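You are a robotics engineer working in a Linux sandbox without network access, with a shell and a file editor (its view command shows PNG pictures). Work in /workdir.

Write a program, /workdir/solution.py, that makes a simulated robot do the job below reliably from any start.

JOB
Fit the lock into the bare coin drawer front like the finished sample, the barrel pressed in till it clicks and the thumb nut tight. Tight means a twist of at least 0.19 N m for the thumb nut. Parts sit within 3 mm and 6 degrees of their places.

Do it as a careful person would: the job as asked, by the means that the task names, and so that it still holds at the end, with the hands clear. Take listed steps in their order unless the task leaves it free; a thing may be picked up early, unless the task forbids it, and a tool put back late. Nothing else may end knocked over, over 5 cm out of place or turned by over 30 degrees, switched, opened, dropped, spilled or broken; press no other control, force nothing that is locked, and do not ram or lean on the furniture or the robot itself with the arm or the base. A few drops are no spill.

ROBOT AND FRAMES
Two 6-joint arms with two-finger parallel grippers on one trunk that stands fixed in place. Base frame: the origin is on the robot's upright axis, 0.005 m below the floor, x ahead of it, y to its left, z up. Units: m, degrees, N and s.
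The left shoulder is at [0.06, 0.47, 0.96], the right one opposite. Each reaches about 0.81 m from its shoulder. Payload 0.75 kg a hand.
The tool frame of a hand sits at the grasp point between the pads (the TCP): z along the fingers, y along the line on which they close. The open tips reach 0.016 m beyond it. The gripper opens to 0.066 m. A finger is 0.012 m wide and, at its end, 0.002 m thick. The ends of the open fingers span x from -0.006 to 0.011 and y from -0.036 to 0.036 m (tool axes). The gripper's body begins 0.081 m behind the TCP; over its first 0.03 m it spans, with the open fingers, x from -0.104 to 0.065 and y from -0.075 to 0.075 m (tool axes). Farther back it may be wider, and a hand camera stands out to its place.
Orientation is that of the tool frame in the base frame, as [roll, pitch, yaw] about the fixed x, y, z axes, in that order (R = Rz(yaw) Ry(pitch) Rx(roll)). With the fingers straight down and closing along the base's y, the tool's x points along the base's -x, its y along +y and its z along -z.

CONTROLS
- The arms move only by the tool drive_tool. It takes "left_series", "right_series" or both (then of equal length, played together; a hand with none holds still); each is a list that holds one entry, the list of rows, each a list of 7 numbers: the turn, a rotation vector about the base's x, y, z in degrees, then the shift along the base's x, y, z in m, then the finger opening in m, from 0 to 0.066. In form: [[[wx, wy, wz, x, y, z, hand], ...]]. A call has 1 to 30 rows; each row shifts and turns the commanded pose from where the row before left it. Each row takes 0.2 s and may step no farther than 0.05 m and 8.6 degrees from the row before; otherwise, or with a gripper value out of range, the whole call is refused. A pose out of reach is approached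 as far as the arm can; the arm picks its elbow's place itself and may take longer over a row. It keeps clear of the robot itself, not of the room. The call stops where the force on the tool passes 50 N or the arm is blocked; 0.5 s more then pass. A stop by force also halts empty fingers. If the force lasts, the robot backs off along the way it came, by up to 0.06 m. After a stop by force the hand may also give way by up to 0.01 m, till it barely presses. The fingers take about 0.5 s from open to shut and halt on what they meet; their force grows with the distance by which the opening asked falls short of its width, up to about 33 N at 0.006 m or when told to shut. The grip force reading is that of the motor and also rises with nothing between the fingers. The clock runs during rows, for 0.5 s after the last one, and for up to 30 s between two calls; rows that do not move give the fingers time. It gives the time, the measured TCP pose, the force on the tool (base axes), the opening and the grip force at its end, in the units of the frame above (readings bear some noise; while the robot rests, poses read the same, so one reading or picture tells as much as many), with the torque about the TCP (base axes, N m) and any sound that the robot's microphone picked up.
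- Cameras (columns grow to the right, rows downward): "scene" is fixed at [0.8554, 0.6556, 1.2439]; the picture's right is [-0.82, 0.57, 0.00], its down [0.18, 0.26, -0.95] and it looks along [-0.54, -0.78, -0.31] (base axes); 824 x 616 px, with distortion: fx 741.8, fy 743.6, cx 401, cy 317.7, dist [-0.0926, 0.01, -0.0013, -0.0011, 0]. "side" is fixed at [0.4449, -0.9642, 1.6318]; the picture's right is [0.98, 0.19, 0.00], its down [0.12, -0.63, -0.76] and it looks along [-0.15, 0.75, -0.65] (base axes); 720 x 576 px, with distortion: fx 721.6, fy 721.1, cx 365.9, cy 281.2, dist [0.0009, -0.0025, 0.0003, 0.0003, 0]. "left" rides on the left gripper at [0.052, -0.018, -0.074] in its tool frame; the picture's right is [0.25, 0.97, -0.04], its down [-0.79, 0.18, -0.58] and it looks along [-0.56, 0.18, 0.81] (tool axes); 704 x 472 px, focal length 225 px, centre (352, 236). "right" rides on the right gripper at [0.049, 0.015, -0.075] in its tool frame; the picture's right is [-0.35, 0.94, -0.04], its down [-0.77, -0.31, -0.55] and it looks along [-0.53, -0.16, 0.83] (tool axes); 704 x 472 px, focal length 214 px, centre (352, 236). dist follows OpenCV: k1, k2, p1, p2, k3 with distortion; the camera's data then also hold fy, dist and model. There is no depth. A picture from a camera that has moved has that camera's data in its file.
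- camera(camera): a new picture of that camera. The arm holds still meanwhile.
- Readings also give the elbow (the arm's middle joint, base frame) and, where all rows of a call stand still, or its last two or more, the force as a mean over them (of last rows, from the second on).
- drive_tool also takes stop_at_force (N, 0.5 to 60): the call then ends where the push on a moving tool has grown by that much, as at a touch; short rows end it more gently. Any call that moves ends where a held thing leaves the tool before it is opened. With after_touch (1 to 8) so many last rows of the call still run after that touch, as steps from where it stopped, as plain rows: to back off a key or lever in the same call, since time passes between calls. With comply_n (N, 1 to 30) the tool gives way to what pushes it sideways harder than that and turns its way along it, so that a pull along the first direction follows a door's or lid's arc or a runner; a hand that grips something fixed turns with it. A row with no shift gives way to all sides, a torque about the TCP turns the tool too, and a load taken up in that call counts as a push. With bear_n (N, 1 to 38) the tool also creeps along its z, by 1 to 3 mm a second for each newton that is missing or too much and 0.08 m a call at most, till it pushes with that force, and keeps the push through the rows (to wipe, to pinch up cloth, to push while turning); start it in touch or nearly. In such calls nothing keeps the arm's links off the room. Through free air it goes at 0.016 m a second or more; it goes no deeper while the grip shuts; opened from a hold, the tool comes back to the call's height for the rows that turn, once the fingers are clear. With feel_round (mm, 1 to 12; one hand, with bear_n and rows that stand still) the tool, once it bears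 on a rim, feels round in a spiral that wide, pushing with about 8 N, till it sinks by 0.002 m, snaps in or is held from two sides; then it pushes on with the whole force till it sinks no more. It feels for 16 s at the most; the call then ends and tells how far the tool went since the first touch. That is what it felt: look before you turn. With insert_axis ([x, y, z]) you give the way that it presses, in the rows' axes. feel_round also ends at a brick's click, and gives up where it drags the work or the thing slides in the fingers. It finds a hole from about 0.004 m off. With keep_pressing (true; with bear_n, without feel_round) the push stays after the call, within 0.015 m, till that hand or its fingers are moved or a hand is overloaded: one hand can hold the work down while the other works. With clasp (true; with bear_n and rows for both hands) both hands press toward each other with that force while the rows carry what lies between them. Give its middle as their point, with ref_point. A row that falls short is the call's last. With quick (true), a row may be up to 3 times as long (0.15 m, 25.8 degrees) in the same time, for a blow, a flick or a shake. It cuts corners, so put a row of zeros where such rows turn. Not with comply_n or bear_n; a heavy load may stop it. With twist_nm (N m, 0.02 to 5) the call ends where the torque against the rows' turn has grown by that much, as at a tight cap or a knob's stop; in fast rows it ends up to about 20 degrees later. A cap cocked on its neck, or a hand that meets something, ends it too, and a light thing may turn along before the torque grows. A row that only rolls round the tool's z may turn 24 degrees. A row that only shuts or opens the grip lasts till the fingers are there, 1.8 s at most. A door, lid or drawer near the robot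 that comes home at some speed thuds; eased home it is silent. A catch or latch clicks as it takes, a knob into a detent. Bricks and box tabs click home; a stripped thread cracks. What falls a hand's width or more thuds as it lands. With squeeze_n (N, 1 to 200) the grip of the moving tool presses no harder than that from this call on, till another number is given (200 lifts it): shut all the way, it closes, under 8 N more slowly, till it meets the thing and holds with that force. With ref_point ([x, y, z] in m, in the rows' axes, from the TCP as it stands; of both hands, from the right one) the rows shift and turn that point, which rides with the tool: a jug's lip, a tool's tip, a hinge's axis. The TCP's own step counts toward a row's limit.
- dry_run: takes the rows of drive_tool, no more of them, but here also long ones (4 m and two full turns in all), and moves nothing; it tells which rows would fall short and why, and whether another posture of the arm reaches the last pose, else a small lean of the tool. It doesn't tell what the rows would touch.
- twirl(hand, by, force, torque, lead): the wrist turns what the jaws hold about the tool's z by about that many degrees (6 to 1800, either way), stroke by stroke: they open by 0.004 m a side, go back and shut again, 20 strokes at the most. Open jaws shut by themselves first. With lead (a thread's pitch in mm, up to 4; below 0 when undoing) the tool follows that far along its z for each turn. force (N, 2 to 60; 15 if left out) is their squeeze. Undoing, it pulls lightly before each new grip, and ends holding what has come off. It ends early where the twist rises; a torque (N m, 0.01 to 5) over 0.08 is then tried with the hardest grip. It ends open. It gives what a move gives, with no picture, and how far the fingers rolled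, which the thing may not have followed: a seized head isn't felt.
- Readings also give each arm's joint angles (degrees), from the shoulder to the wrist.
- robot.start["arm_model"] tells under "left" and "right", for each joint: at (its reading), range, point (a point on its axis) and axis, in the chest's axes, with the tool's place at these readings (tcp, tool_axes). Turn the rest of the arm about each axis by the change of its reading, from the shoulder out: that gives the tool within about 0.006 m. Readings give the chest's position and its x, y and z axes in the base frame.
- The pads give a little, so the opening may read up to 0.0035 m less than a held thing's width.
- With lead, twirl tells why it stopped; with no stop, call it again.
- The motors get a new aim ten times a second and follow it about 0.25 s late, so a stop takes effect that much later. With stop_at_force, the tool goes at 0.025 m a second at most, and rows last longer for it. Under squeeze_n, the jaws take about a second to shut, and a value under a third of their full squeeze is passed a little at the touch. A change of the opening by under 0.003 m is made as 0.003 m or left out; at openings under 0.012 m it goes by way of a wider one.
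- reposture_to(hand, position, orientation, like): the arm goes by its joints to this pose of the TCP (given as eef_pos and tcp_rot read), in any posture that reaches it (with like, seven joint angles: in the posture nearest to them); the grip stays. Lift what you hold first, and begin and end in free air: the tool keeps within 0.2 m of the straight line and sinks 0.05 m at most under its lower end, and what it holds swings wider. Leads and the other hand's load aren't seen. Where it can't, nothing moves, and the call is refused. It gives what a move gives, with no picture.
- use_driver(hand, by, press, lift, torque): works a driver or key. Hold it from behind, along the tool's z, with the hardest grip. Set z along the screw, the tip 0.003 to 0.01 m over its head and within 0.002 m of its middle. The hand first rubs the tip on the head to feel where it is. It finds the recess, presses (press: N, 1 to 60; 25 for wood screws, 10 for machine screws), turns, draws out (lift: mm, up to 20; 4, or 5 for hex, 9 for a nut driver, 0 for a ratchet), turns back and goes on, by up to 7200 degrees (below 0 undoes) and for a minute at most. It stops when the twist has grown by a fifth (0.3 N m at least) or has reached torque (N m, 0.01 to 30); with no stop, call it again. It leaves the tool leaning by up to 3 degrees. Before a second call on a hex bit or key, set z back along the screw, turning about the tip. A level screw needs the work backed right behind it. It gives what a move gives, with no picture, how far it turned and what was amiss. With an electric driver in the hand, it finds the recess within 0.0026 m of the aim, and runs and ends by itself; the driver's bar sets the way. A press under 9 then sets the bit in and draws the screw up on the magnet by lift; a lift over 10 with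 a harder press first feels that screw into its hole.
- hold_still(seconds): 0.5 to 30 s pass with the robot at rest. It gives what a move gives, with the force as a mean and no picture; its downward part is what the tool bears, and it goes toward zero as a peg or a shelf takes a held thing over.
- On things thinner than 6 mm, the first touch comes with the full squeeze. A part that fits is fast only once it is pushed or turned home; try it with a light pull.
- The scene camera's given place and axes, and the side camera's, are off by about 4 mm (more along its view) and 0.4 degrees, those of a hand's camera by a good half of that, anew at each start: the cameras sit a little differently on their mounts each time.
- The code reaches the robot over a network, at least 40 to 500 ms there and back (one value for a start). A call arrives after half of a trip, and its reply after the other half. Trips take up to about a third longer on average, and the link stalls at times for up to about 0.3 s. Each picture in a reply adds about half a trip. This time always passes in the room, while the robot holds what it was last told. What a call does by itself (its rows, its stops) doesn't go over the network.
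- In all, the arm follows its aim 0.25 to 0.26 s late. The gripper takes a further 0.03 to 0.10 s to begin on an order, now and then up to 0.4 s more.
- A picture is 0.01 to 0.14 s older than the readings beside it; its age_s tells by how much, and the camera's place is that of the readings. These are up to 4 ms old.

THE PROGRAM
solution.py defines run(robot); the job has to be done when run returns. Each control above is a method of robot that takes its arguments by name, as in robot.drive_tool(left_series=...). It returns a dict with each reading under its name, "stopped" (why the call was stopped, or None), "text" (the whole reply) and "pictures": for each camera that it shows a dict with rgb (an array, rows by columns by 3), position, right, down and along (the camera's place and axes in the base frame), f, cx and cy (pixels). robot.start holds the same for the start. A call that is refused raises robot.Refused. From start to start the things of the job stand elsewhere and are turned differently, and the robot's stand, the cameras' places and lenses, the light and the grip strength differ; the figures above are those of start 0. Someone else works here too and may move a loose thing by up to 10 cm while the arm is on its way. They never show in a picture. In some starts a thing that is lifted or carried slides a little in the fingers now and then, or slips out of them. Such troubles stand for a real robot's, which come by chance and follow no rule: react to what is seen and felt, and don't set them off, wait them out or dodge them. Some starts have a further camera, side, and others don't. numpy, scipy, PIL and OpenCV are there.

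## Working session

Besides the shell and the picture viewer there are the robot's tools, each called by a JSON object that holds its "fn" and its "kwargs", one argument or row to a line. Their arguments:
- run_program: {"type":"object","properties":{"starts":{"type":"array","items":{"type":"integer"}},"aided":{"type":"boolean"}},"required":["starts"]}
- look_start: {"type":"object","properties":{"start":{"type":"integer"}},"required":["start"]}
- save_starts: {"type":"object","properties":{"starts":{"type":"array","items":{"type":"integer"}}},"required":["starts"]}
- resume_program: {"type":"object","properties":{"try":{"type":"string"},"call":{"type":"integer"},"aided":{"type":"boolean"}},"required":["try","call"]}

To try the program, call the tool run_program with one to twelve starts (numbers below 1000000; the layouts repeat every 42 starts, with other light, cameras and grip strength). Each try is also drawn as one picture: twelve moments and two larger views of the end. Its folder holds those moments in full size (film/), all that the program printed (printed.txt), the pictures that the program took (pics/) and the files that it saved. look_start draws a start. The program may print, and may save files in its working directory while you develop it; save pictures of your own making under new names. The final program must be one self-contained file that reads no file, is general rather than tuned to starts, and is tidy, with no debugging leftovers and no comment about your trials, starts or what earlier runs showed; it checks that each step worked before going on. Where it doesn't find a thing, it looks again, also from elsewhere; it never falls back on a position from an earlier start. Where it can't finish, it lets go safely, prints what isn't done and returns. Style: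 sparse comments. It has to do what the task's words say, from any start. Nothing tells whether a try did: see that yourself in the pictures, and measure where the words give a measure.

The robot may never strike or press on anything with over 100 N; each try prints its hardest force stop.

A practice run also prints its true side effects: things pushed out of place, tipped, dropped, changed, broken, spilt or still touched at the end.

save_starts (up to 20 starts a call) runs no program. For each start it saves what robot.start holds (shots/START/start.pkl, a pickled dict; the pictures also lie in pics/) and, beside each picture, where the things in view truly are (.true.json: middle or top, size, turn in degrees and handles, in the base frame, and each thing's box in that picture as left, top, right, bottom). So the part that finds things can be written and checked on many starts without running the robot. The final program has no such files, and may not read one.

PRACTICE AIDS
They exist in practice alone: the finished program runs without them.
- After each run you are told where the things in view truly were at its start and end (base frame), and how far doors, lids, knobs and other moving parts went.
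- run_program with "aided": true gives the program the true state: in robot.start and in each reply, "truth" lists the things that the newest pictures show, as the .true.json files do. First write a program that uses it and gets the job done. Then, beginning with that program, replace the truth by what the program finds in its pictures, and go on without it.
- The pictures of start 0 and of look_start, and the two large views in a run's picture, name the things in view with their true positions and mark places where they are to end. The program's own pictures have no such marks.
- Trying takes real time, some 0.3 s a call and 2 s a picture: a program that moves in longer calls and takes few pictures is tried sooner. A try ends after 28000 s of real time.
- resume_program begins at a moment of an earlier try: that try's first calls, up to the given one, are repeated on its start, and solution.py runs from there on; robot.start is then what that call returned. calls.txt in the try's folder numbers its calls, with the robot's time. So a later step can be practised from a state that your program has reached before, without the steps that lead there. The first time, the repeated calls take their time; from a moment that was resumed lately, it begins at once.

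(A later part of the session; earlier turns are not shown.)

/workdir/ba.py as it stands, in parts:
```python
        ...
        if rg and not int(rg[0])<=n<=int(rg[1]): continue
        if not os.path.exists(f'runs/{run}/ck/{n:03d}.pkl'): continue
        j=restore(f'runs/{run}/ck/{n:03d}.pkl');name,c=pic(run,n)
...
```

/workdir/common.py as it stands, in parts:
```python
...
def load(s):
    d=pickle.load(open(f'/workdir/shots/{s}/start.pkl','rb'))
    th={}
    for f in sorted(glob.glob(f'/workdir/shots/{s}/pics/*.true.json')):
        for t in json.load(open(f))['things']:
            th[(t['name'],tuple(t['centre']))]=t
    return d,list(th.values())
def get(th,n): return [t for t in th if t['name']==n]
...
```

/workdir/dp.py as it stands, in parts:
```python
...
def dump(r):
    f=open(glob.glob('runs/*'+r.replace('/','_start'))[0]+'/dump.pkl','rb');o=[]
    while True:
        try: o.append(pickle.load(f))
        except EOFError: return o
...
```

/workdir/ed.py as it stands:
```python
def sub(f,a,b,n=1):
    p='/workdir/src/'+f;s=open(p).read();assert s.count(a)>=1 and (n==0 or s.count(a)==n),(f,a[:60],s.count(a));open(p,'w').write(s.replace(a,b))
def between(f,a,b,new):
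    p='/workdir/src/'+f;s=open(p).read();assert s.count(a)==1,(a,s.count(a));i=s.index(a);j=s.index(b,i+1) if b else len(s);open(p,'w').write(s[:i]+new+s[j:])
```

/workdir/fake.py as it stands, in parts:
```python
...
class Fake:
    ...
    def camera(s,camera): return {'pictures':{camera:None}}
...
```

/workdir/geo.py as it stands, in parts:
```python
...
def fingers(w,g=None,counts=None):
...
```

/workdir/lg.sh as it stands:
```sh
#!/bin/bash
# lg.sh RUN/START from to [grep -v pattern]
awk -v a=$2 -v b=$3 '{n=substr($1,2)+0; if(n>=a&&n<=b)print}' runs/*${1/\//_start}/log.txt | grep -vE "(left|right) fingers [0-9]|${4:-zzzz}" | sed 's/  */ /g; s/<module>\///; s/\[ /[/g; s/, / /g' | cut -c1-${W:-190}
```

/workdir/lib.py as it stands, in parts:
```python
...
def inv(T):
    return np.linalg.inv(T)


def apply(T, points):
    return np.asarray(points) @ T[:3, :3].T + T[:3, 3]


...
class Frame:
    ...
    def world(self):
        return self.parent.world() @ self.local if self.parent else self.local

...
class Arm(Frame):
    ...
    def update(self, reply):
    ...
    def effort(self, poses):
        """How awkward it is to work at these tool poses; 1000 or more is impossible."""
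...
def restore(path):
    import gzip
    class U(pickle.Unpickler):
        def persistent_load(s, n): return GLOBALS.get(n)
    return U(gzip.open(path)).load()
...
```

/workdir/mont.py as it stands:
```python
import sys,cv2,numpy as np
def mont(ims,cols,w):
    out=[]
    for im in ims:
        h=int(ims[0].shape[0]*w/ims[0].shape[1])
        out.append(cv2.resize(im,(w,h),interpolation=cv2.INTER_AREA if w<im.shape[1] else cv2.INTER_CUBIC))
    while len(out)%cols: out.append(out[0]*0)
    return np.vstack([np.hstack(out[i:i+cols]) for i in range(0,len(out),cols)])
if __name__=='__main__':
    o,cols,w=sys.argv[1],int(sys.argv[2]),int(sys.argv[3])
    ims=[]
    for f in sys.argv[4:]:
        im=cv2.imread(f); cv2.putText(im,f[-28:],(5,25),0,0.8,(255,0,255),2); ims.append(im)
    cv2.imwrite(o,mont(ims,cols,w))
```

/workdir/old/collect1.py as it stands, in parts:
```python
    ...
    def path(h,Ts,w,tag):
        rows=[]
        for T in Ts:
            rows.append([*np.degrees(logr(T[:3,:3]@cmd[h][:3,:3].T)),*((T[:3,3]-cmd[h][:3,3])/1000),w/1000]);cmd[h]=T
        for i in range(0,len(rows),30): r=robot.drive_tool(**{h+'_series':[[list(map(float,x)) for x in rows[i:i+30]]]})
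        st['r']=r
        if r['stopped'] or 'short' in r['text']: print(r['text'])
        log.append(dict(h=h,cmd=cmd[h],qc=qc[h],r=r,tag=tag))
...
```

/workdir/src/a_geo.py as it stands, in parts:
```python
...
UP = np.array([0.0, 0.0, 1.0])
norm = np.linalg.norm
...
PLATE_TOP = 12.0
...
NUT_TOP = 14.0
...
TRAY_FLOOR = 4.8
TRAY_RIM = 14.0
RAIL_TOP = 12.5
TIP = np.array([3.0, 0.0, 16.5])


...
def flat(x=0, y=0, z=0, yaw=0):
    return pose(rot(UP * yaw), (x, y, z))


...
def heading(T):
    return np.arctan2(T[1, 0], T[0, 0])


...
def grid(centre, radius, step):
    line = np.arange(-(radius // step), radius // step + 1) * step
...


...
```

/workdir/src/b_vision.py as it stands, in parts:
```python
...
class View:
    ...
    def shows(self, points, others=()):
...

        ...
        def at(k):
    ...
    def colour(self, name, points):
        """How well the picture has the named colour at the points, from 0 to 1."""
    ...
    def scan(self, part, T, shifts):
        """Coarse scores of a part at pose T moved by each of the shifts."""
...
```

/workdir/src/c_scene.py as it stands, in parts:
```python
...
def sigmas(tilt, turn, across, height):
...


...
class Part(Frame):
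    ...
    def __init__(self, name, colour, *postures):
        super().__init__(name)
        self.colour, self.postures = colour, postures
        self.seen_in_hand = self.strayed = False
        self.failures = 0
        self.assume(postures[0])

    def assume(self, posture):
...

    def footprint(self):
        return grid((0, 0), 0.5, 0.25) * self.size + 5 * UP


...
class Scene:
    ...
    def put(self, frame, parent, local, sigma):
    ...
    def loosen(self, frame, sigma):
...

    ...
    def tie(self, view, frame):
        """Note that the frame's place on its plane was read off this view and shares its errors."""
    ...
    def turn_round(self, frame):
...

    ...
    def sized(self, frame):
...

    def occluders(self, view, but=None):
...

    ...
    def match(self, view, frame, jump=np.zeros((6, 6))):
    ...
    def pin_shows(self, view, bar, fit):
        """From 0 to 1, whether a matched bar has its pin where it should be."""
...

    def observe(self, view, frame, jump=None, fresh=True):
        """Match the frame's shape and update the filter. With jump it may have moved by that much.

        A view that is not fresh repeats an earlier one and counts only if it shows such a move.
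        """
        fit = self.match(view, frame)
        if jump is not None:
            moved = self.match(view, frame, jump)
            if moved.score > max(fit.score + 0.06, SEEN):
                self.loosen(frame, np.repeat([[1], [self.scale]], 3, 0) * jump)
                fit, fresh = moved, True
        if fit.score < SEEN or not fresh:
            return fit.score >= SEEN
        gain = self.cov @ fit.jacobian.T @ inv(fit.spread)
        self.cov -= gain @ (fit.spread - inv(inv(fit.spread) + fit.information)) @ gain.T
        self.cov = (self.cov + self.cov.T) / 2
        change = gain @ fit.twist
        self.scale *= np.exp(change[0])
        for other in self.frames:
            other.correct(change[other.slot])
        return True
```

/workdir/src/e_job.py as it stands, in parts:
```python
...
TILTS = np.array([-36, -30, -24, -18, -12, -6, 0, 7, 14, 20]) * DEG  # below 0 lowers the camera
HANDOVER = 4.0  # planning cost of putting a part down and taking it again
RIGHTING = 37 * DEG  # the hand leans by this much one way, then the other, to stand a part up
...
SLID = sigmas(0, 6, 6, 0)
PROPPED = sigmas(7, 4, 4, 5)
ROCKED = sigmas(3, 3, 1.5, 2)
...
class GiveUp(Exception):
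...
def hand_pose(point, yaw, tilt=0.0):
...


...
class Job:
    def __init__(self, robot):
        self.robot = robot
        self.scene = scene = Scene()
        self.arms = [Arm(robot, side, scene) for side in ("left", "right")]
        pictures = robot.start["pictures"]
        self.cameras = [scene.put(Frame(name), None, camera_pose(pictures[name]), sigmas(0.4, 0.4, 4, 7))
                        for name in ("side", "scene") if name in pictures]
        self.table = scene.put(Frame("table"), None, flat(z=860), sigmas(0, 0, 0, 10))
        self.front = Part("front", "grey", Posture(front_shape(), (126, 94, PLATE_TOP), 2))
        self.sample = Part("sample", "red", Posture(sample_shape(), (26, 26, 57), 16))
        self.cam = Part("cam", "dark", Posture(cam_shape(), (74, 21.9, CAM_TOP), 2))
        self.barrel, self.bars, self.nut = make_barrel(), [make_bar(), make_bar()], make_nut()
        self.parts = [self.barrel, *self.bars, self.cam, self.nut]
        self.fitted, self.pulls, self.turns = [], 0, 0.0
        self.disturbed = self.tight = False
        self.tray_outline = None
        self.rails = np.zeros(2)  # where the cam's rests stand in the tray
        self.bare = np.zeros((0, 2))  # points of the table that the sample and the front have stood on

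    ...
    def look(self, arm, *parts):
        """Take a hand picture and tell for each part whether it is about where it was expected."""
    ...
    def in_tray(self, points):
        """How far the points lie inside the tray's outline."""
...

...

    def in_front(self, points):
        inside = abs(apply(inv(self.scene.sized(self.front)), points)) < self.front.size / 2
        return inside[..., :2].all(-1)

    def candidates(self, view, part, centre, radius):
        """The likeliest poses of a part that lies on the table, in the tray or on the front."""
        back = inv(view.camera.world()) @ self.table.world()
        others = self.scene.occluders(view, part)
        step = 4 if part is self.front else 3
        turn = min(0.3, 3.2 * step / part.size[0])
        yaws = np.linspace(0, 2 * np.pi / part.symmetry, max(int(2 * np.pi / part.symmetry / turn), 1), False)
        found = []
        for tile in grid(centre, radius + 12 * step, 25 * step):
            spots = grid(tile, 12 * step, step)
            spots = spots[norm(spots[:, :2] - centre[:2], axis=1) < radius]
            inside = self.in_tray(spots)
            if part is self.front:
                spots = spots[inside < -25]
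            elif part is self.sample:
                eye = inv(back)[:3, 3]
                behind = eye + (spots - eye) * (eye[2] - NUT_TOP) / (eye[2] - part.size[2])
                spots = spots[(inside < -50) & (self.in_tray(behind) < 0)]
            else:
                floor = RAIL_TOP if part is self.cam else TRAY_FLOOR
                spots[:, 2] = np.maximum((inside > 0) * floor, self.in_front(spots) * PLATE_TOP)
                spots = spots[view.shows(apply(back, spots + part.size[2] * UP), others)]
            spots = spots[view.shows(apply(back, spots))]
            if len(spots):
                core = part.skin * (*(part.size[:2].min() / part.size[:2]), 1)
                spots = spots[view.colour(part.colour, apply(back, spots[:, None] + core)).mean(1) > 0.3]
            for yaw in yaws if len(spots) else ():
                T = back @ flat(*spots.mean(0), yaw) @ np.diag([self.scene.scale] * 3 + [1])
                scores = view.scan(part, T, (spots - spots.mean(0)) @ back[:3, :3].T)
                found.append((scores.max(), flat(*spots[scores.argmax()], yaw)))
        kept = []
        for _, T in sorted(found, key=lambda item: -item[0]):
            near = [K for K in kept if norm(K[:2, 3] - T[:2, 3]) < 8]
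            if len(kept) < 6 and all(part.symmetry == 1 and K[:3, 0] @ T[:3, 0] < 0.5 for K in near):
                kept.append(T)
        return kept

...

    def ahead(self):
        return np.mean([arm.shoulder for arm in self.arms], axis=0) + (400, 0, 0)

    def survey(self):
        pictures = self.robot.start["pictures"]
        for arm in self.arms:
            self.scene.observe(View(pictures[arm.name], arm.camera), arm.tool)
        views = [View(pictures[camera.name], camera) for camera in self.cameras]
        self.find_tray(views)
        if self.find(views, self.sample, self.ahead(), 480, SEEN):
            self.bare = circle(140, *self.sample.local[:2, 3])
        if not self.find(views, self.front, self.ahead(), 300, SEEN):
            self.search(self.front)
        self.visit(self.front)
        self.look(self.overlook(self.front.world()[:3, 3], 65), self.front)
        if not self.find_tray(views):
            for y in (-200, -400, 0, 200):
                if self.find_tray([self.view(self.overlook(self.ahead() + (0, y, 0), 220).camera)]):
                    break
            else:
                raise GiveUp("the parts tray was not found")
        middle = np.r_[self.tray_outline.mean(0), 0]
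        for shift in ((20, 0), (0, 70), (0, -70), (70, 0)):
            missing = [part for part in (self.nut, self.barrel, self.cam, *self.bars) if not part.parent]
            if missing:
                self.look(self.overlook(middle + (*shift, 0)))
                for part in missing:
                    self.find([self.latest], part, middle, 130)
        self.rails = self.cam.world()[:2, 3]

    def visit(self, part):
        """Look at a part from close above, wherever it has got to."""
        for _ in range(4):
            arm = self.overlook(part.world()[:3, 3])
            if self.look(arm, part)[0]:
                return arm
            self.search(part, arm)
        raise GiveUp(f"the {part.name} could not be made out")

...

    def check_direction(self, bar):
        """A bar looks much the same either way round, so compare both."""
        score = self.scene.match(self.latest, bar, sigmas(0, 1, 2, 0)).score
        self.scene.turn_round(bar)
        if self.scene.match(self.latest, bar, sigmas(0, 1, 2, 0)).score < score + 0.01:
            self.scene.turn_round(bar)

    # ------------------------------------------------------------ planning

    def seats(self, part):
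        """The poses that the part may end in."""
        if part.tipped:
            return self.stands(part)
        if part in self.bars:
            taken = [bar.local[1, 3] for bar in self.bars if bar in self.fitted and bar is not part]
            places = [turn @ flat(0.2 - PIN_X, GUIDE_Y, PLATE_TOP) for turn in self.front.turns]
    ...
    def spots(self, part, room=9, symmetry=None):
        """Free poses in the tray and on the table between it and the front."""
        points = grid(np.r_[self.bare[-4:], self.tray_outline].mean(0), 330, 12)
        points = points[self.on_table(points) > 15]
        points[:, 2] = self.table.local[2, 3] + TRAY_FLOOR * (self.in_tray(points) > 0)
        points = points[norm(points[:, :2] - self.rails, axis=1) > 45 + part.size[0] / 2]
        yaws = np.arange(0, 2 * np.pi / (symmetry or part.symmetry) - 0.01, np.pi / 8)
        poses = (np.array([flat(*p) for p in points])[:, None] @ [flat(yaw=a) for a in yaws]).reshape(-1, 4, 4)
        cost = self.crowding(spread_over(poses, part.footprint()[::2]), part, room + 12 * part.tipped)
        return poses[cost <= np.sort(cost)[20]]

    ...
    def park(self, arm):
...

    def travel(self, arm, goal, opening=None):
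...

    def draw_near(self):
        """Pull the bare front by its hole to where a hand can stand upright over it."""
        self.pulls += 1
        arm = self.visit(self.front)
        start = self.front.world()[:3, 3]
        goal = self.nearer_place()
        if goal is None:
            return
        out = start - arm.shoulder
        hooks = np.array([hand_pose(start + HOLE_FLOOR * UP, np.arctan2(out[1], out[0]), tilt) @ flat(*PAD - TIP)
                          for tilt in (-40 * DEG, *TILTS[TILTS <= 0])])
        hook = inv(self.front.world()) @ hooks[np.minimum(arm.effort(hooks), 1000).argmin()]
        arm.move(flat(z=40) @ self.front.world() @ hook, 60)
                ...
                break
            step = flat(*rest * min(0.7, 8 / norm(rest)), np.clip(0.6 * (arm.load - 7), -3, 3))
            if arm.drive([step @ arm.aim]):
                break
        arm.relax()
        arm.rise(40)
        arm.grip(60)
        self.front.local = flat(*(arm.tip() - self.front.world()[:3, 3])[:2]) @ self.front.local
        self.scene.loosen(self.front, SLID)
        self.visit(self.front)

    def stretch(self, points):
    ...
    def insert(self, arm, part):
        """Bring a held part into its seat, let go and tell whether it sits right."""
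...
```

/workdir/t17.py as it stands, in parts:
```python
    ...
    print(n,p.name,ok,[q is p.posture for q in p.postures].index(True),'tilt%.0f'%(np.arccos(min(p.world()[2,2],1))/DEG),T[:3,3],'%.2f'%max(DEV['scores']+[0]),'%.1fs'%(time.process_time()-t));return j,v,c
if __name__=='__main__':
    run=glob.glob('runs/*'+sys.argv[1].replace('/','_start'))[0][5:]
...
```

View /workdir/tmp/a.png

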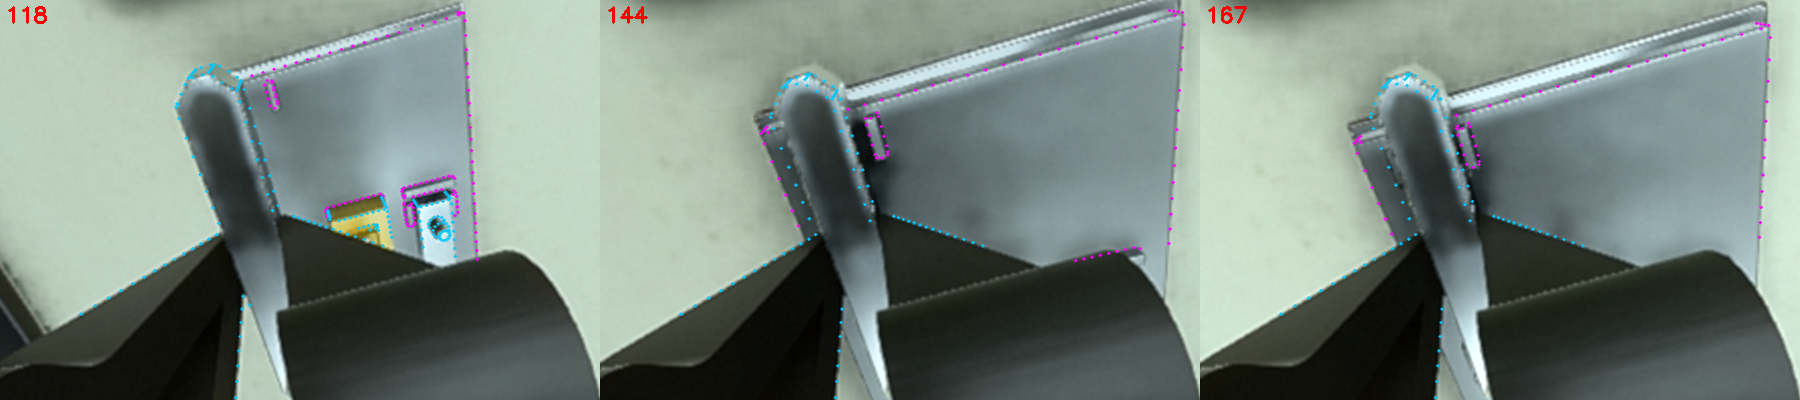

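```bash
cd /workdir && ./lg.sh 022/15 241 275 | cut -c1-150 | head -60; python ov.py -f 022/15 243 249 2>&1 | tail -3
```

```text
#241 >> search bar right
#241 >> find bar
#241 see right bar 0.66 d [-0.6 -0.1 -0.3] [0.9 -1.2 -1.5] k0.930
#241 << find bar True [528.2 -206.4 848.5] -113 TIPPED2 cpu 3.3
#241 << search bar right [528.2 -206.4 848.5] -113 TIPPED2 cpu 3.3
#241 << pick right bar False [528.2 -206.4 848.5] -113 TIPPED2 cpu 3.3
#241 >> plan bar
#241 << plan bar [528.2 -206.4 848.5] -113 TIPPED2 cpu 0.4
#241 >> pick right bar
#242 travel/move t386 [525.9 -172.1 939.1] lag [-1.8 6.1 8.9] F [7.3 7.3 -1.6] M 0.06 w60.2 g0
#243 travel/move t388 [524.6 -166.8 938.7] lag [-0.5 0.8 9.3] F [11.0 9.6 -0.9] M -0.13 w60.2 g0
#244 >> search bar right
#244 >> find bar
#244 see right bar 0.65 d [0.4 -0.1 -0.3] [-2.1 0.0 0.3] k0.930
#244 << find bar True [528.1 -204.1 848.4] -113 TIPPED2 cpu 3.2
#244 << search bar right [528.1 -204.1 848.4] -113 TIPPED2 cpu 3.2
#245 pick/move t392 [524.1 -163.4 919.2] lag [0.0 -0.2 -8.2] F [1.3 1.7 4.3] M -0.14 w23.2 g0
#246 guide/nudge t394 [523.0 -163.2 889.6] lag [1.1 -0.5 -5.5] F [1.8 1.4 3.7] M -0.17 w23.2 g0
#247 guide/nudge t395 [523.1 -162.8 885.3] lag [1.7 -1.1 -2.7] F [-0.9 -0.5 3.5] M -0.04 w23.2 g0
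#248 guide/nudge t396 [522.6 -162.6 882.0] lag [2.9 -1.8 -2.3] F [-2.0 -1.1 2.2] M -0.04 w23.2 g0
#249 guide/nudge t397 [523.1 -163.9 880.2] lag [3.4 -1.1 -0.5] F [-5.1 -5.3 1.9] M 0.09 w23.2 g0
#250 see right bar 0.47/0.46 d [0.1 -0.2 0.2] [-0.4 0.9 -1.0] k0.930
#251 guide/nudge t398 [522.7 -164.1 877.0] lag [2.5 0.5 -1.8] F [-2.9 -3.4 3.2] M -0.16 w23.2 g0
#252 guide/nudge t399 [524.1 -162.0 875.8] lag [0.0 0.0 -3.6] F [1.4 0.8 3.2] M -0.16 w23.2 g0
#253 guide/nudge t400 [523.4 -161.3 873.1] lag [-1.3 -0.5 -3.9] F [-0.2 0.8 2.2] M 0.06 w23.2 g0
#254 guide/nudge t401 [521.5 -161.9 870.4] lag [-1.0 -0.3 -4.2] F [0.8 1.5 3.7] M -0.1 w23.2 g0
#255 guide/nudge t402 [520.6 -162.1 868.1] lag [-0.4 0.0 -4.4] F [0.9 0.5 3.8] M -0.18 w23.2 g0
#256 guide/nudge t403 [520.6 -162.1 868.0] lag [3.3 -1.1 -3.9] F [-4.8 -3.2 6.0] M -0.17 w23.2 g0
#257 pick/grip t404 [520.7 -162.1 868.0] lag [3.2 -1.1 -3.9] F [-5.3 -4.0 5.6] M -0.21 w23.2 g0
#258 rise/move t406 [517.9 -166.0 903.2] lag [3.0 3.7 18.0] F [1.9 1.2 -5.7] M 0.14 w23.2 g0
#258 << pick right bar False [529.0 -203.4 847.9] -113 TIPPED2 cpu 3.5
#258 >> plan bar
#258 << plan bar [529.0 -203.4 847.9] -113 TIPPED2 cpu 0.5
#258 >> pick right bar
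#259 rise/move t408 [517.0 -166.3 930.7] lag [1.0 0.2 14.3] F [1.7 1.9 -5.1] M 0.11 w23.2 g0
#260 travel/move t409 [521.5 -161.8 933.8] lag [3.5 -1.8 13.4] F [1.0 1.3 -2.9] M -0.16 w60.2 g0
#261 >> search bar right
#261 >> find bar
#261 see right bar 0.62 d [0.1 -0.1 -0.2] [-0.2 0.2 -1.5] k0.929
#261 << find bar True [529.4 -202.7 847.6] -113 TIPPED2 cpu 3.7
#261 << search bar right [529.4 -202.7 847.6] -113 TIPPED2 cpu 3.7
#262 pick/move t414 [526.4 -159.3 914.1] lag [-1.4 -3.9 -5.7] F [0.7 1.1 2.8] M -0.17 w23.2 g0
#263 guide/nudge t416 [526.3 -162.1 887.9] lag [-1.9 -2.7 -5.9] F [1.1 1.6 3.5] M -0.13 w23.2 g0
#264 guide/nudge t417 [525.3 -164.1 883.0] lag [-1.9 -1.4 -2.1] F [-1.1 -1.8 2.3] M 0.13 w23.2 g0
#265 guide/nudge t418 [524.9 -164.4 880.0] lag [-1.7 -0.5 -2.1] F [-1.7 -2.2 2.8] M 0.0 w23.2 g0
#266 see right bar 0.50/0.51 d [0.3 0.1 -0.0] [0.2 0.2 1.1] k0.929
#267 guide/nudge t420 [523.0 -164.5 874.6] lag [-3.2 2.0 -1.2] F [2.5 2.6 2.2] M -0.21 w23.2 g0
#268 guide/nudge t420 [521.1 -161.6 872.5] lag [-2.6 1.0 -2.1] F [-0.9 -0.4 2.7] M -0.02 w23.2 g0
#269 guide/nudge t421 [520.9 -161.3 871.6] lag [-2.5 0.7 -4.2] F [0.9 1.3 2.1] M 0.02 w23.2 g0
#270 guide/nudge t422 [519.9 -162.3 867.9] lag [-1.5 1.4 -3.5] F [-6.3 -6.4 3.5] M 0.08 w23.2 g0
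#271 guide/nudge t423 [521.1 -161.2 868.0] lag [1.6 -0.6 -3.5] F [-10.2 -8.9 5.7] M 0.05 w23.5 g1
#272 pick/grip t424 [521.1 -161.2 868.0] lag [1.6 -0.6 -3.5] F [-9.1 -7.9 5.1] M 0.05 w23.5 g1
#273 rise/move t426 [520.9 -164.6 904.2] lag [0.4 3.2 17.0] F [0.4 -0.1 -5.8] M 0.14 w23.2 g0
#273 << pick right bar False [528.8 -203.1 847.4] -113 TIPPED2 cpu 3.9
#273 >> plan bar
#273 << plan bar [528.8 -203.1 847.4] -113 TIPPED2 cpu 0.5
#273 >> pick right bar
#274 rise/move t428 [521.9 -165.7 929.2] lag [-0.9 0.9 15.4] F [1.0 1.2 -5.2] M 0.16 w23.2 g0
#275 travel/move t429 [523.3 -161.6 933.5] lag [1.7 -2.0 13.3] F [-0.2 0.6 -4.2] M -0.09 w60.2 g0
  File "/workdir/ov.py", line 8, in pic
    i=[int(l.split()[0]) for l in open(f'runs/{run}/calls.txt') if 'camera' in l].index(n)
ValueError: 243 is not in list
```

```bash
cd /workdir && python ov.py -f 022/15 244 250 2>&1 | tail -3; grep -i "bar" runs/022_start15/printed.txt | head; python - <<'E' 2>&1 | tail
import glob,json
f=sorted(glob.glob('/workdir/runs/022_start15/pics/*'))[-4:]
print(f)
E
```

```text
Stopped: the bar would not go into its place. Still to do: fit the bar, fit the cam, fit the nut, tighten the nut and check the lock
['/workdir/runs/022_start15/pics/334_right.json', '/workdir/runs/022_start15/pics/334_right.png', '/workdir/runs/022_start15/pics/340_right.json', '/workdir/runs/022_start15/pics/340_right.png']
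```

View /workdir/tmp/a.png

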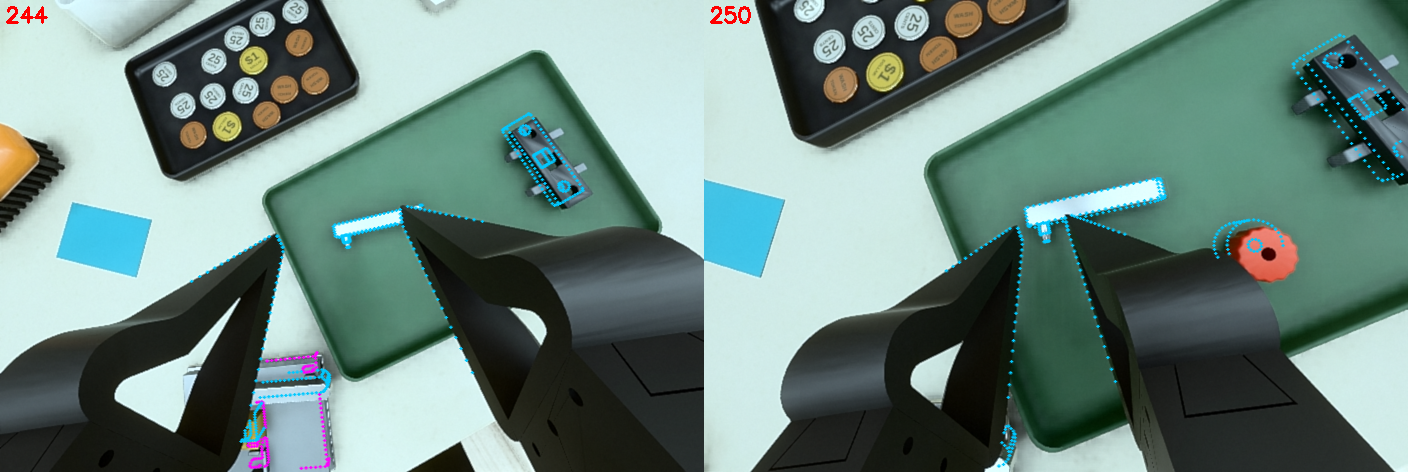

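```bash
cd /workdir && cat > rp.py <<'E'
"""rp.py RUN/START ck part last : fingertip corners in the part's frame for calls ck+1..last"""
import sys,glob
from lib import *
def dumps(run):
    f=open(f'runs/{run}/dump.pkl','rb');o={}
    for _ in range(5000):
        try: d=pickle.load(f);o[d[0]]=d
        except EOFError: break
    return o
if __name__=='__main__':
    run=glob.glob('runs/*'+sys.argv[1].replace('/','_start'))[0][5:];n,i,m=map(int,sys.argv[2:5])
    j=restore(f'runs/{run}/ck/{n:03d}.pkl');D=dumps(run);p=j.parts[i]
    for c in range(n+1,m+1):
        if c in D:
            _,h,aim,kw,r,ex=D[c];a=j.arms[h=='right'];a.update({**r,'text':''});T=inv(p.world())@a.tool.world()
            print(c,apply(T,[(7.5,0,16.5),(-1.5,0,16.5)]).ravel(),'load %.1f'%a.load)
E
python rp.py 022/15 250 2 257 2>&1 | tail; python rp.py 022/15 266 2 272 2>&1 | tail;  ./lg.sh 022/15 282 308 | grep -E "see right bar" ; 
```

```text
251 [-27.2  -5.2  17.2 -27.3 -12.4  11.9] load 4.1
252 [-29.9  -4.5  16.2 -30.0 -11.7  10.7] load 2.9
253 [-30.3  -5.5  13.4 -30.3 -12.6   8.0] load 2.1
254 [-28.9  -7.0  10.7 -28.9 -14.2   5.3] load 3.4
255 [-28.4  -7.7   8.4 -28.4 -14.9   3.0] load 3.6
256 [-28.4  -7.7   8.3 -28.4 -14.9   2.9] load 7.1
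257 [-28.5  -7.6   8.3 -28.4 -14.8   2.9] load 6.9
267 [-27.1  -4.6  15.0 -27.1 -11.8   9.7] load 1.5
268 [-29.2  -7.3  13.2 -29.2 -14.4   7.7] load 2.9
269 [-29.3  -7.5  12.4 -29.4 -14.6   6.9] load 1.8
270 [-27.9  -8.1   8.6 -27.9 -15.3   3.2] load 5.3
271 [-29.4  -7.4   8.8 -29.4 -14.6   3.3] load 8.4
272 [-29.4  -7.4   8.8 -29.4 -14.6   3.3] load 7.5
#283 see right bar 0.49/0.50 d [0.3 -0.1 -0.1] [0.4 0.2 0.8] k0.928
#294 see right bar 0.62 d [0.2 -0.1 -0.1] [-0.1 -0.1 -1.0] k0.928
#300 see right bar 0.45/0.47 d [0.2 0.1 -0.0] [0.2 1.1 1.8] k0.928
```

```bash
cd /workdir && cp -r src old/src_022 && cat ed.py && cat > /tmp/e1.py <<'E'
import sys; sys.path.insert(0,'/workdir')
from ed import *
sub('c_scene.py','''        self.seen_in_hand = self.strayed = False
        self.failures = 0
''','''        self.seen_in_hand = self.strayed = self.propped = False
        self.failures = 0
        self.doubts = []  # places where it seemed to lie but could not be had
''')
sub('c_scene.py','''    def footprint(self):
''','''    def level(self):
        return flat(*self.world()[:3, 3], heading(self.world()))

    def footprint(self):
''')
sub('c_scene.py','''    def observe(self, view, frame, jump=None, fresh=True):
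''','''    def likeness(self, view, part, jump=np.zeros((6, 6))):
        fit = self.match(view, part, jump)
        return fit.score + (0.3 * (self.pin_shows(view, part, fit) - 0.4) if part.name == "bar" else 0)

    def observe(self, view, frame, jump=None, fresh=True):
''')
sub('e_job.py','PROPPED = sigmas(7, 4, 4, 5)','PROPPED = sigmas(8, 4, 4, 5)')
sub('e_job.py','''        self.tray_outline = None
        self.rails = np.zeros(2)  # where the cam's rests stand in the tray
''','''        self.tray_outline = self.latest = self.held_width = None
        self.rails = None  # the pose of the cam on its rests in the tray
''')
between('e_job.py','    def in_front(self, points):','    def ahead(self):','''    def in_front(self, points):
        return (self.front.size / 2 - abs(apply(inv(self.scene.sized(self.front)), points)))[..., :2].min(-1)

    def on_rails(self, points):
        return (RAILS / 2 - abs(apply(inv(self.rails), points))[..., :2]).min(-1)

    def resting_places(self, view, part, spots):
        """Those of some spots on the table where the part could be seen, at each height it may lie at."""
        back = inv(view.camera.world()) @ self.table.world()
        inside = self.in_tray(spots)
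        if part is self.front:
            spots = spots[inside < -25]
        elif part is self.sample:
            eye = inv(back)[:3, 3]
            behind = eye + (spots - eye) * (eye[2] - NUT_TOP) / (eye[2] - part.size[2])
            spots = spots[(inside < -50) & (self.in_tray(behind) < 0)]
        else:
            on_front = self.in_front(spots) > 0
            railed = part is self.cam and (self.rails is None or self.on_rails(spots) > 0)
            spots[:, 2] = np.maximum((inside > 0) * np.where(railed, RAIL_TOP, TRAY_FLOOR), on_front * PLATE_TOP)
            spots = np.concatenate([spots] + [spots[on_front] + z * UP for z in (10, 20)[:len(self.fitted)]])
            spots = spots[view.shows(apply(back, spots + part.size[2] * UP), self.scene.occluders(view, part))]
        spots = spots[view.shows(apply(back, spots))]
        if len(spots):
            core = part.skin * (*(part.size[:2].min() / part.size[:2]), 1)
            spots = spots[view.colour(part.colour, apply(back, spots[:, None] + core)).mean(1) > 0.3]
        return spots

    def doubt(self, part, T):
        """What speaks against a part having this pose on the table, as a loss of score."""
        doubt = 0.05 * sum(norm(T[:2, 3] - place[:2]) < part.size[0] / 4 + 5 for place in part.doubts)
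        if part in self.bars:
            for twin in (bar for bar in self.bars if bar.parent and not bar.strayed and bar is not part):
                beside = abs(inv(twin.world()) @ T)
                doubt += beside[1, 0] < 0.25 and beside[1, 3] < 9 and beside[0, 3] < 60
            doubt += 0.15 * (abs(self.in_front(apply(T, [(-20, 0, 0), (20, 0, 0)]))) < 9).all()
        return doubt

    def candidates(self, view, part, centre, radius):
        """The likeliest poses of a part near a centre."""
        back = inv(view.camera.world()) @ self.table.world()
        step = 4 if part is self.front else 3
        turn = min(0.3, 3.2 * step / part.size[0])
        yaws = np.linspace(0, 2 * np.pi / part.symmetry, max(int(2 * np.pi / part.symmetry / turn), 1), False)
        found = []
        for tile in grid(centre, radius + 12 * step, 25 * step):
            spots = grid(tile, 12 * step, step)
            spots = self.resting_places(view, part, spots[norm(spots[:, :2] - centre[:2], axis=1) < radius])
            for yaw in yaws if len(spots) else ():
                T = back @ flat(*spots.mean(0), yaw) @ np.diag([self.scene.scale] * 3 + [1])
                scores = view.scan(part, T, (spots - spots.mean(0)) @ back[:3, :3].T)
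                T = flat(*spots[scores.argmax()], yaw)
                found.append((scores.max() - self.doubt(part, T), T))
        kept = []
        for _, T in sorted(found, key=lambda item: -item[0]):
            near = [K for K in kept if norm(K[:2, 3] - T[:2, 3]) < 8]
            if len(kept) < 6 + 2 * part.strayed and all(part.symmetry == 1 and K[:3, 0] @ T[:3, 0] < 0.5 for K in near):
                kept.append(T)
        return kept

    def may_lean(self, part, T):
        """Whether a part with this pose on the table could be resting on something."""
        foot = apply(self.table.world() @ T, part.footprint())
        inside = self.in_tray(foot)
        gaps = [other.shape.gaps(apply(inv(other.world()), foot * (1, 1, 0) + (other.world()[2, 3] + 5) * UP)).min()
                for other in self.parts if other.parent and other is not part]
        return (min(gaps, default=9) < 1 or (inside.min() < 5 and inside.max() > -1)
                or self.in_front(foot).max() > -1 or self.on_rails(foot).max() > 0)

    def find(self, views, part, centre, radius, needed=0.38):
        """Search the pictures for a part; if it is found, the filter takes it up anew."""
        scene = self.scene
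        sigma = sigmas(0.05, 4, 4, {self.front: 0.01, self.cam: 4}.get(part, 0.5))
        was, cov, ahead = (part.parent, part.local, part.posture), scene.cov.copy(), part.world()[:3, 0]
        anyhow = part.strayed and part is not self.front

        def suppose(posture, view, T, leaning):
            part.assume(posture)
            scene.put(part, self.table, max(T @ part.turns, key=lambda K: K[:3, 0] @ ahead),
                      PROPPED if leaning else sigma)
            scene.tie(view, part)
        best, choice = needed, None
        for posture, view in product(part.postures if anyhow else part.postures[:1], views):
            part.assume(posture)
            for T in self.candidates(view, part, centre, radius):
                leaning = anyhow and self.may_lean(part, T)
                for free in range(1 + leaning):
                    suppose(posture, view, T, free)
                    score = scene.likeness(view, part) * (1 - 0.15 * free) - 0.02 * part.tipped - self.doubt(part, T)
                    if score > needed:
                        score += sum(max(scene.match(v, part).score - 0.25, 0) for v in views if v is not view)
                    if score > best:
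                        best, choice = score, (posture, view, T, leaning)
        if choice:
            suppose(*choice)
            views = sorted(views, key=lambda view: view is not choice[1])
            if any([scene.observe(view, part) for view in views]):
                part.propped = anyhow and (choice[3] or self.doubt(part, choice[2]) > 0.09)
                return True
        part.parent, part.local, posture = was
        part.assume(posture)
        scene.cov = np.pad(cov, (0, len(scene.cov) - len(cov)))
        return False

    def overlook(self, point, height=130):
        """Hold a hand at a height where its camera sees a point clear of the fingers."""
        arm = min(self.arms, key=lambda a: norm(point[:2] - a.shoulder[:2]))
        out = point[:2] - arm.shoulder[:2]
        poses = np.array([hand_pose(height * UP, np.arctan2(out[1], out[0]), tilt) for tilt in TILTS[TILTS <= 0]])
        eyes, rays = (poses @ arm.camera.local)[:, :3, 3], poses[:, :3, :3] @ SIGHT
        poses[:, :3, 3] += np.r_[point[:2], self.table.local[2, 3]] - eyes + rays * eyes[:, 2:] / rays[:, 2:]
        self.travel(arm, poses[np.minimum(arm.effort(flat(z=-20) @ poses), 1000).argmin()], 60)
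        return arm

    def outlooks(self, centre):
        """Pictures to search, with where and how far: close by, from the fixed cameras, then all round."""
        yield [self.view(self.overlook(centre, 110).camera)], centre, 150
        yield [self.view(camera) for camera in self.cameras], centre, 150
        points = [centre + (*shift, 0) for shift in ((80, 0), (-70, 0), (0, 130), (0, -130), (90, 130), (90, -130))]
        if self.tray_outline is not None:
            points += [np.r_[self.tray_outline.mean(0), 0], self.front.world()[:3, 3]]
        for point in points:
            yield [self.view(self.overlook(point).camera)], point, 150
        for arm in self.arms:
            self.park(arm)
        yield [self.view(camera) for camera in self.cameras], centre, 350

    def search(self, part):
        """Find a part that is not where it was, and see from close above how it lies."""
        part.strayed = True
        if part.parent:
            centre = part.world()[:3, 3]
        else:
            centre = self.ahead() if part is self.front else np.r_[self.tray_outline.mean(0), 0]
        for views, point, radius in self.outlooks(centre):
            if self.find(views, part, point, radius, 0.35) and self.inspect(part):
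                part.strayed = False
                return
        raise GiveUp(f"the {part.name} was not found")

    def inspect(self, part):
        for _ in range(3):
            place = part.world()[:3, 3]
            near_front = part is not self.front and self.in_front(place) > -30
            self.look(self.overlook(place, 110 if part is self.front else 60), *[self.front] * bool(near_front))
            if not self.find([self.latest], part, place, 80):
                part.doubts += [place, place]
                return False
            if norm(part.world()[:2, 3] - place[:2]) < 25:
                return True
        return False

''')
sub('e_job.py','''        self.visit(self.front)
        self.look(self.overlook(self.front.world()[:3, 3], 65), self.front)
''','''        self.visit_front()
        self.visit_front(65)
''')
sub('e_job.py','''        self.rails = self.cam.world()[:2, 3]
''','''        self.rails = self.cam.level()
''')
between('e_job.py','    def visit(self, part):','    # ------------------------------------------------------------ planning','''    def visit_front(self, height=130):
        """Look at the front from above, wherever it has got to."""
        for _ in range(4):
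            if self.front.strayed:
                self.search(self.front)
            arm = self.overlook(self.front.world()[:3, 3], height)
            self.front.strayed = not self.look(arm, self.front)[0]
            if not self.front.strayed:
                return arm
        raise GiveUp("the front could not be made out")

    def as_expected(self, arm, part):
        """Look at a loose part and tell whether it lies as it was thought to."""
        expected = part.world()
        part.strayed = not self.look(arm, *self.with_base(part))[-1]
        if part in self.bars and part.parent is self.table and not (part.strayed or part.tipped or part.propped):
            self.check_direction(part)
        return not part.strayed and (part.symmetry > 4 or abs(part.world() - expected)[:2, :2].max() < 0.3)

    def with_base(self, part):
        return [self.front, part] if part.parent is self.front else [part]

    def check_direction(self, bar):
        """A bar looks much the same either way round, so compare both."""
        score = self.scene.likeness(self.latest, bar, sigmas(0, 1, 2, 0))
        self.scene.turn_round(bar)
        if self.scene.likeness(self.latest, bar, sigmas(0, 1, 2, 0)) < score + 0.02:
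            self.scene.turn_round(bar)

''')
sub('e_job.py',"points = points[norm(points[:, :2] - self.rails, axis=1) > 45 + part.size[0] / 2]","points = points[self.on_rails(points) < -15 - part.size[0] / 2]")
sub('e_job.py',"HANDOVER = 4.0","SIGHT = np.array([-0.185, 0.0, 1.0])  # in the tool frame, a hand camera's clear line of sight\nHANDOVER = 4.0")
sub('a_geo.py',"RAIL_TOP = 12.5\n","RAIL_TOP = 12.5\nRAILS = np.array([36.0, 52.0])\n")
sub('e_job.py',"        arm = self.visit(self.front)\n","        arm = self.visit_front()\n")
sub('e_job.py',"        self.scene.loosen(self.front, SLID)\n        self.visit(self.front)\n","        self.scene.loosen(self.front, SLID)\n        self.visit_front()\n")
E
python /tmp/e1.py 2>&1 | tail -5; python t18.py 0 14 5 2>&1 | tail -3; cat t18.py
```

```text
def sub(f,a,b,n=1):
    p='/workdir/src/'+f;s=open(p).read();assert s.count(a)>=1 and (n==0 or s.count(a)==n),(f,a[:60],s.count(a));open(p,'w').write(s.replace(a,b))
def between(f,a,b,new):
    p='/workdir/src/'+f;s=open(p).read();assert s.count(a)==1,(a,s.count(a));i=s.index(a);j=s.index(b,i+1) if b else len(s);open(p,'w').write(s[:i]+new+s[j:])
[ 59.9 470.0 959.9] [  59.9 -470.0  959.9] [np.float64(605.8643197640582), np.float64(605.9439268610325)]
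import sys
from lib import *
from common import load,get
from mont import mont
class R: Refused=Exception
ims=[]
for s in map(int,sys.argv[1:]):
    d,th=load(s);r=R();r.start=d;j=Job(r);c=j.cameras[0];v=View(d['pictures'][c.name],c)
    f=get(th,'bare coin drawer front')[0];z=f['foot_top_z'][0]*1000
    y,x=np.meshgrid(np.arange(400,-450,-2.),np.arange(700,250,-2.))
    o=sample(v.image,v.project(apply(inv(c.world()),np.dstack([x,y,x*0+z])))).astype(np.uint8)[...,::-1].copy()
    for a in j.arms: cv2.circle(o,(int((400-a.shoulder[1])/2),int((700-a.shoulder[0])/2)),555//2,(0,0,255),1)
    cv2.putText(o,str(s),(5,22),0,.7,(0,0,255),2);ims.append(o)
print(j.arms[0].shoulder,j.arms[1].shoulder,[norm(a.points[2]-a.points[1])+norm(a.points[4]-a.points[2]) for a in j.arms])
cv2.imwrite('tmp/a.png',mont(ims,3,425))
```

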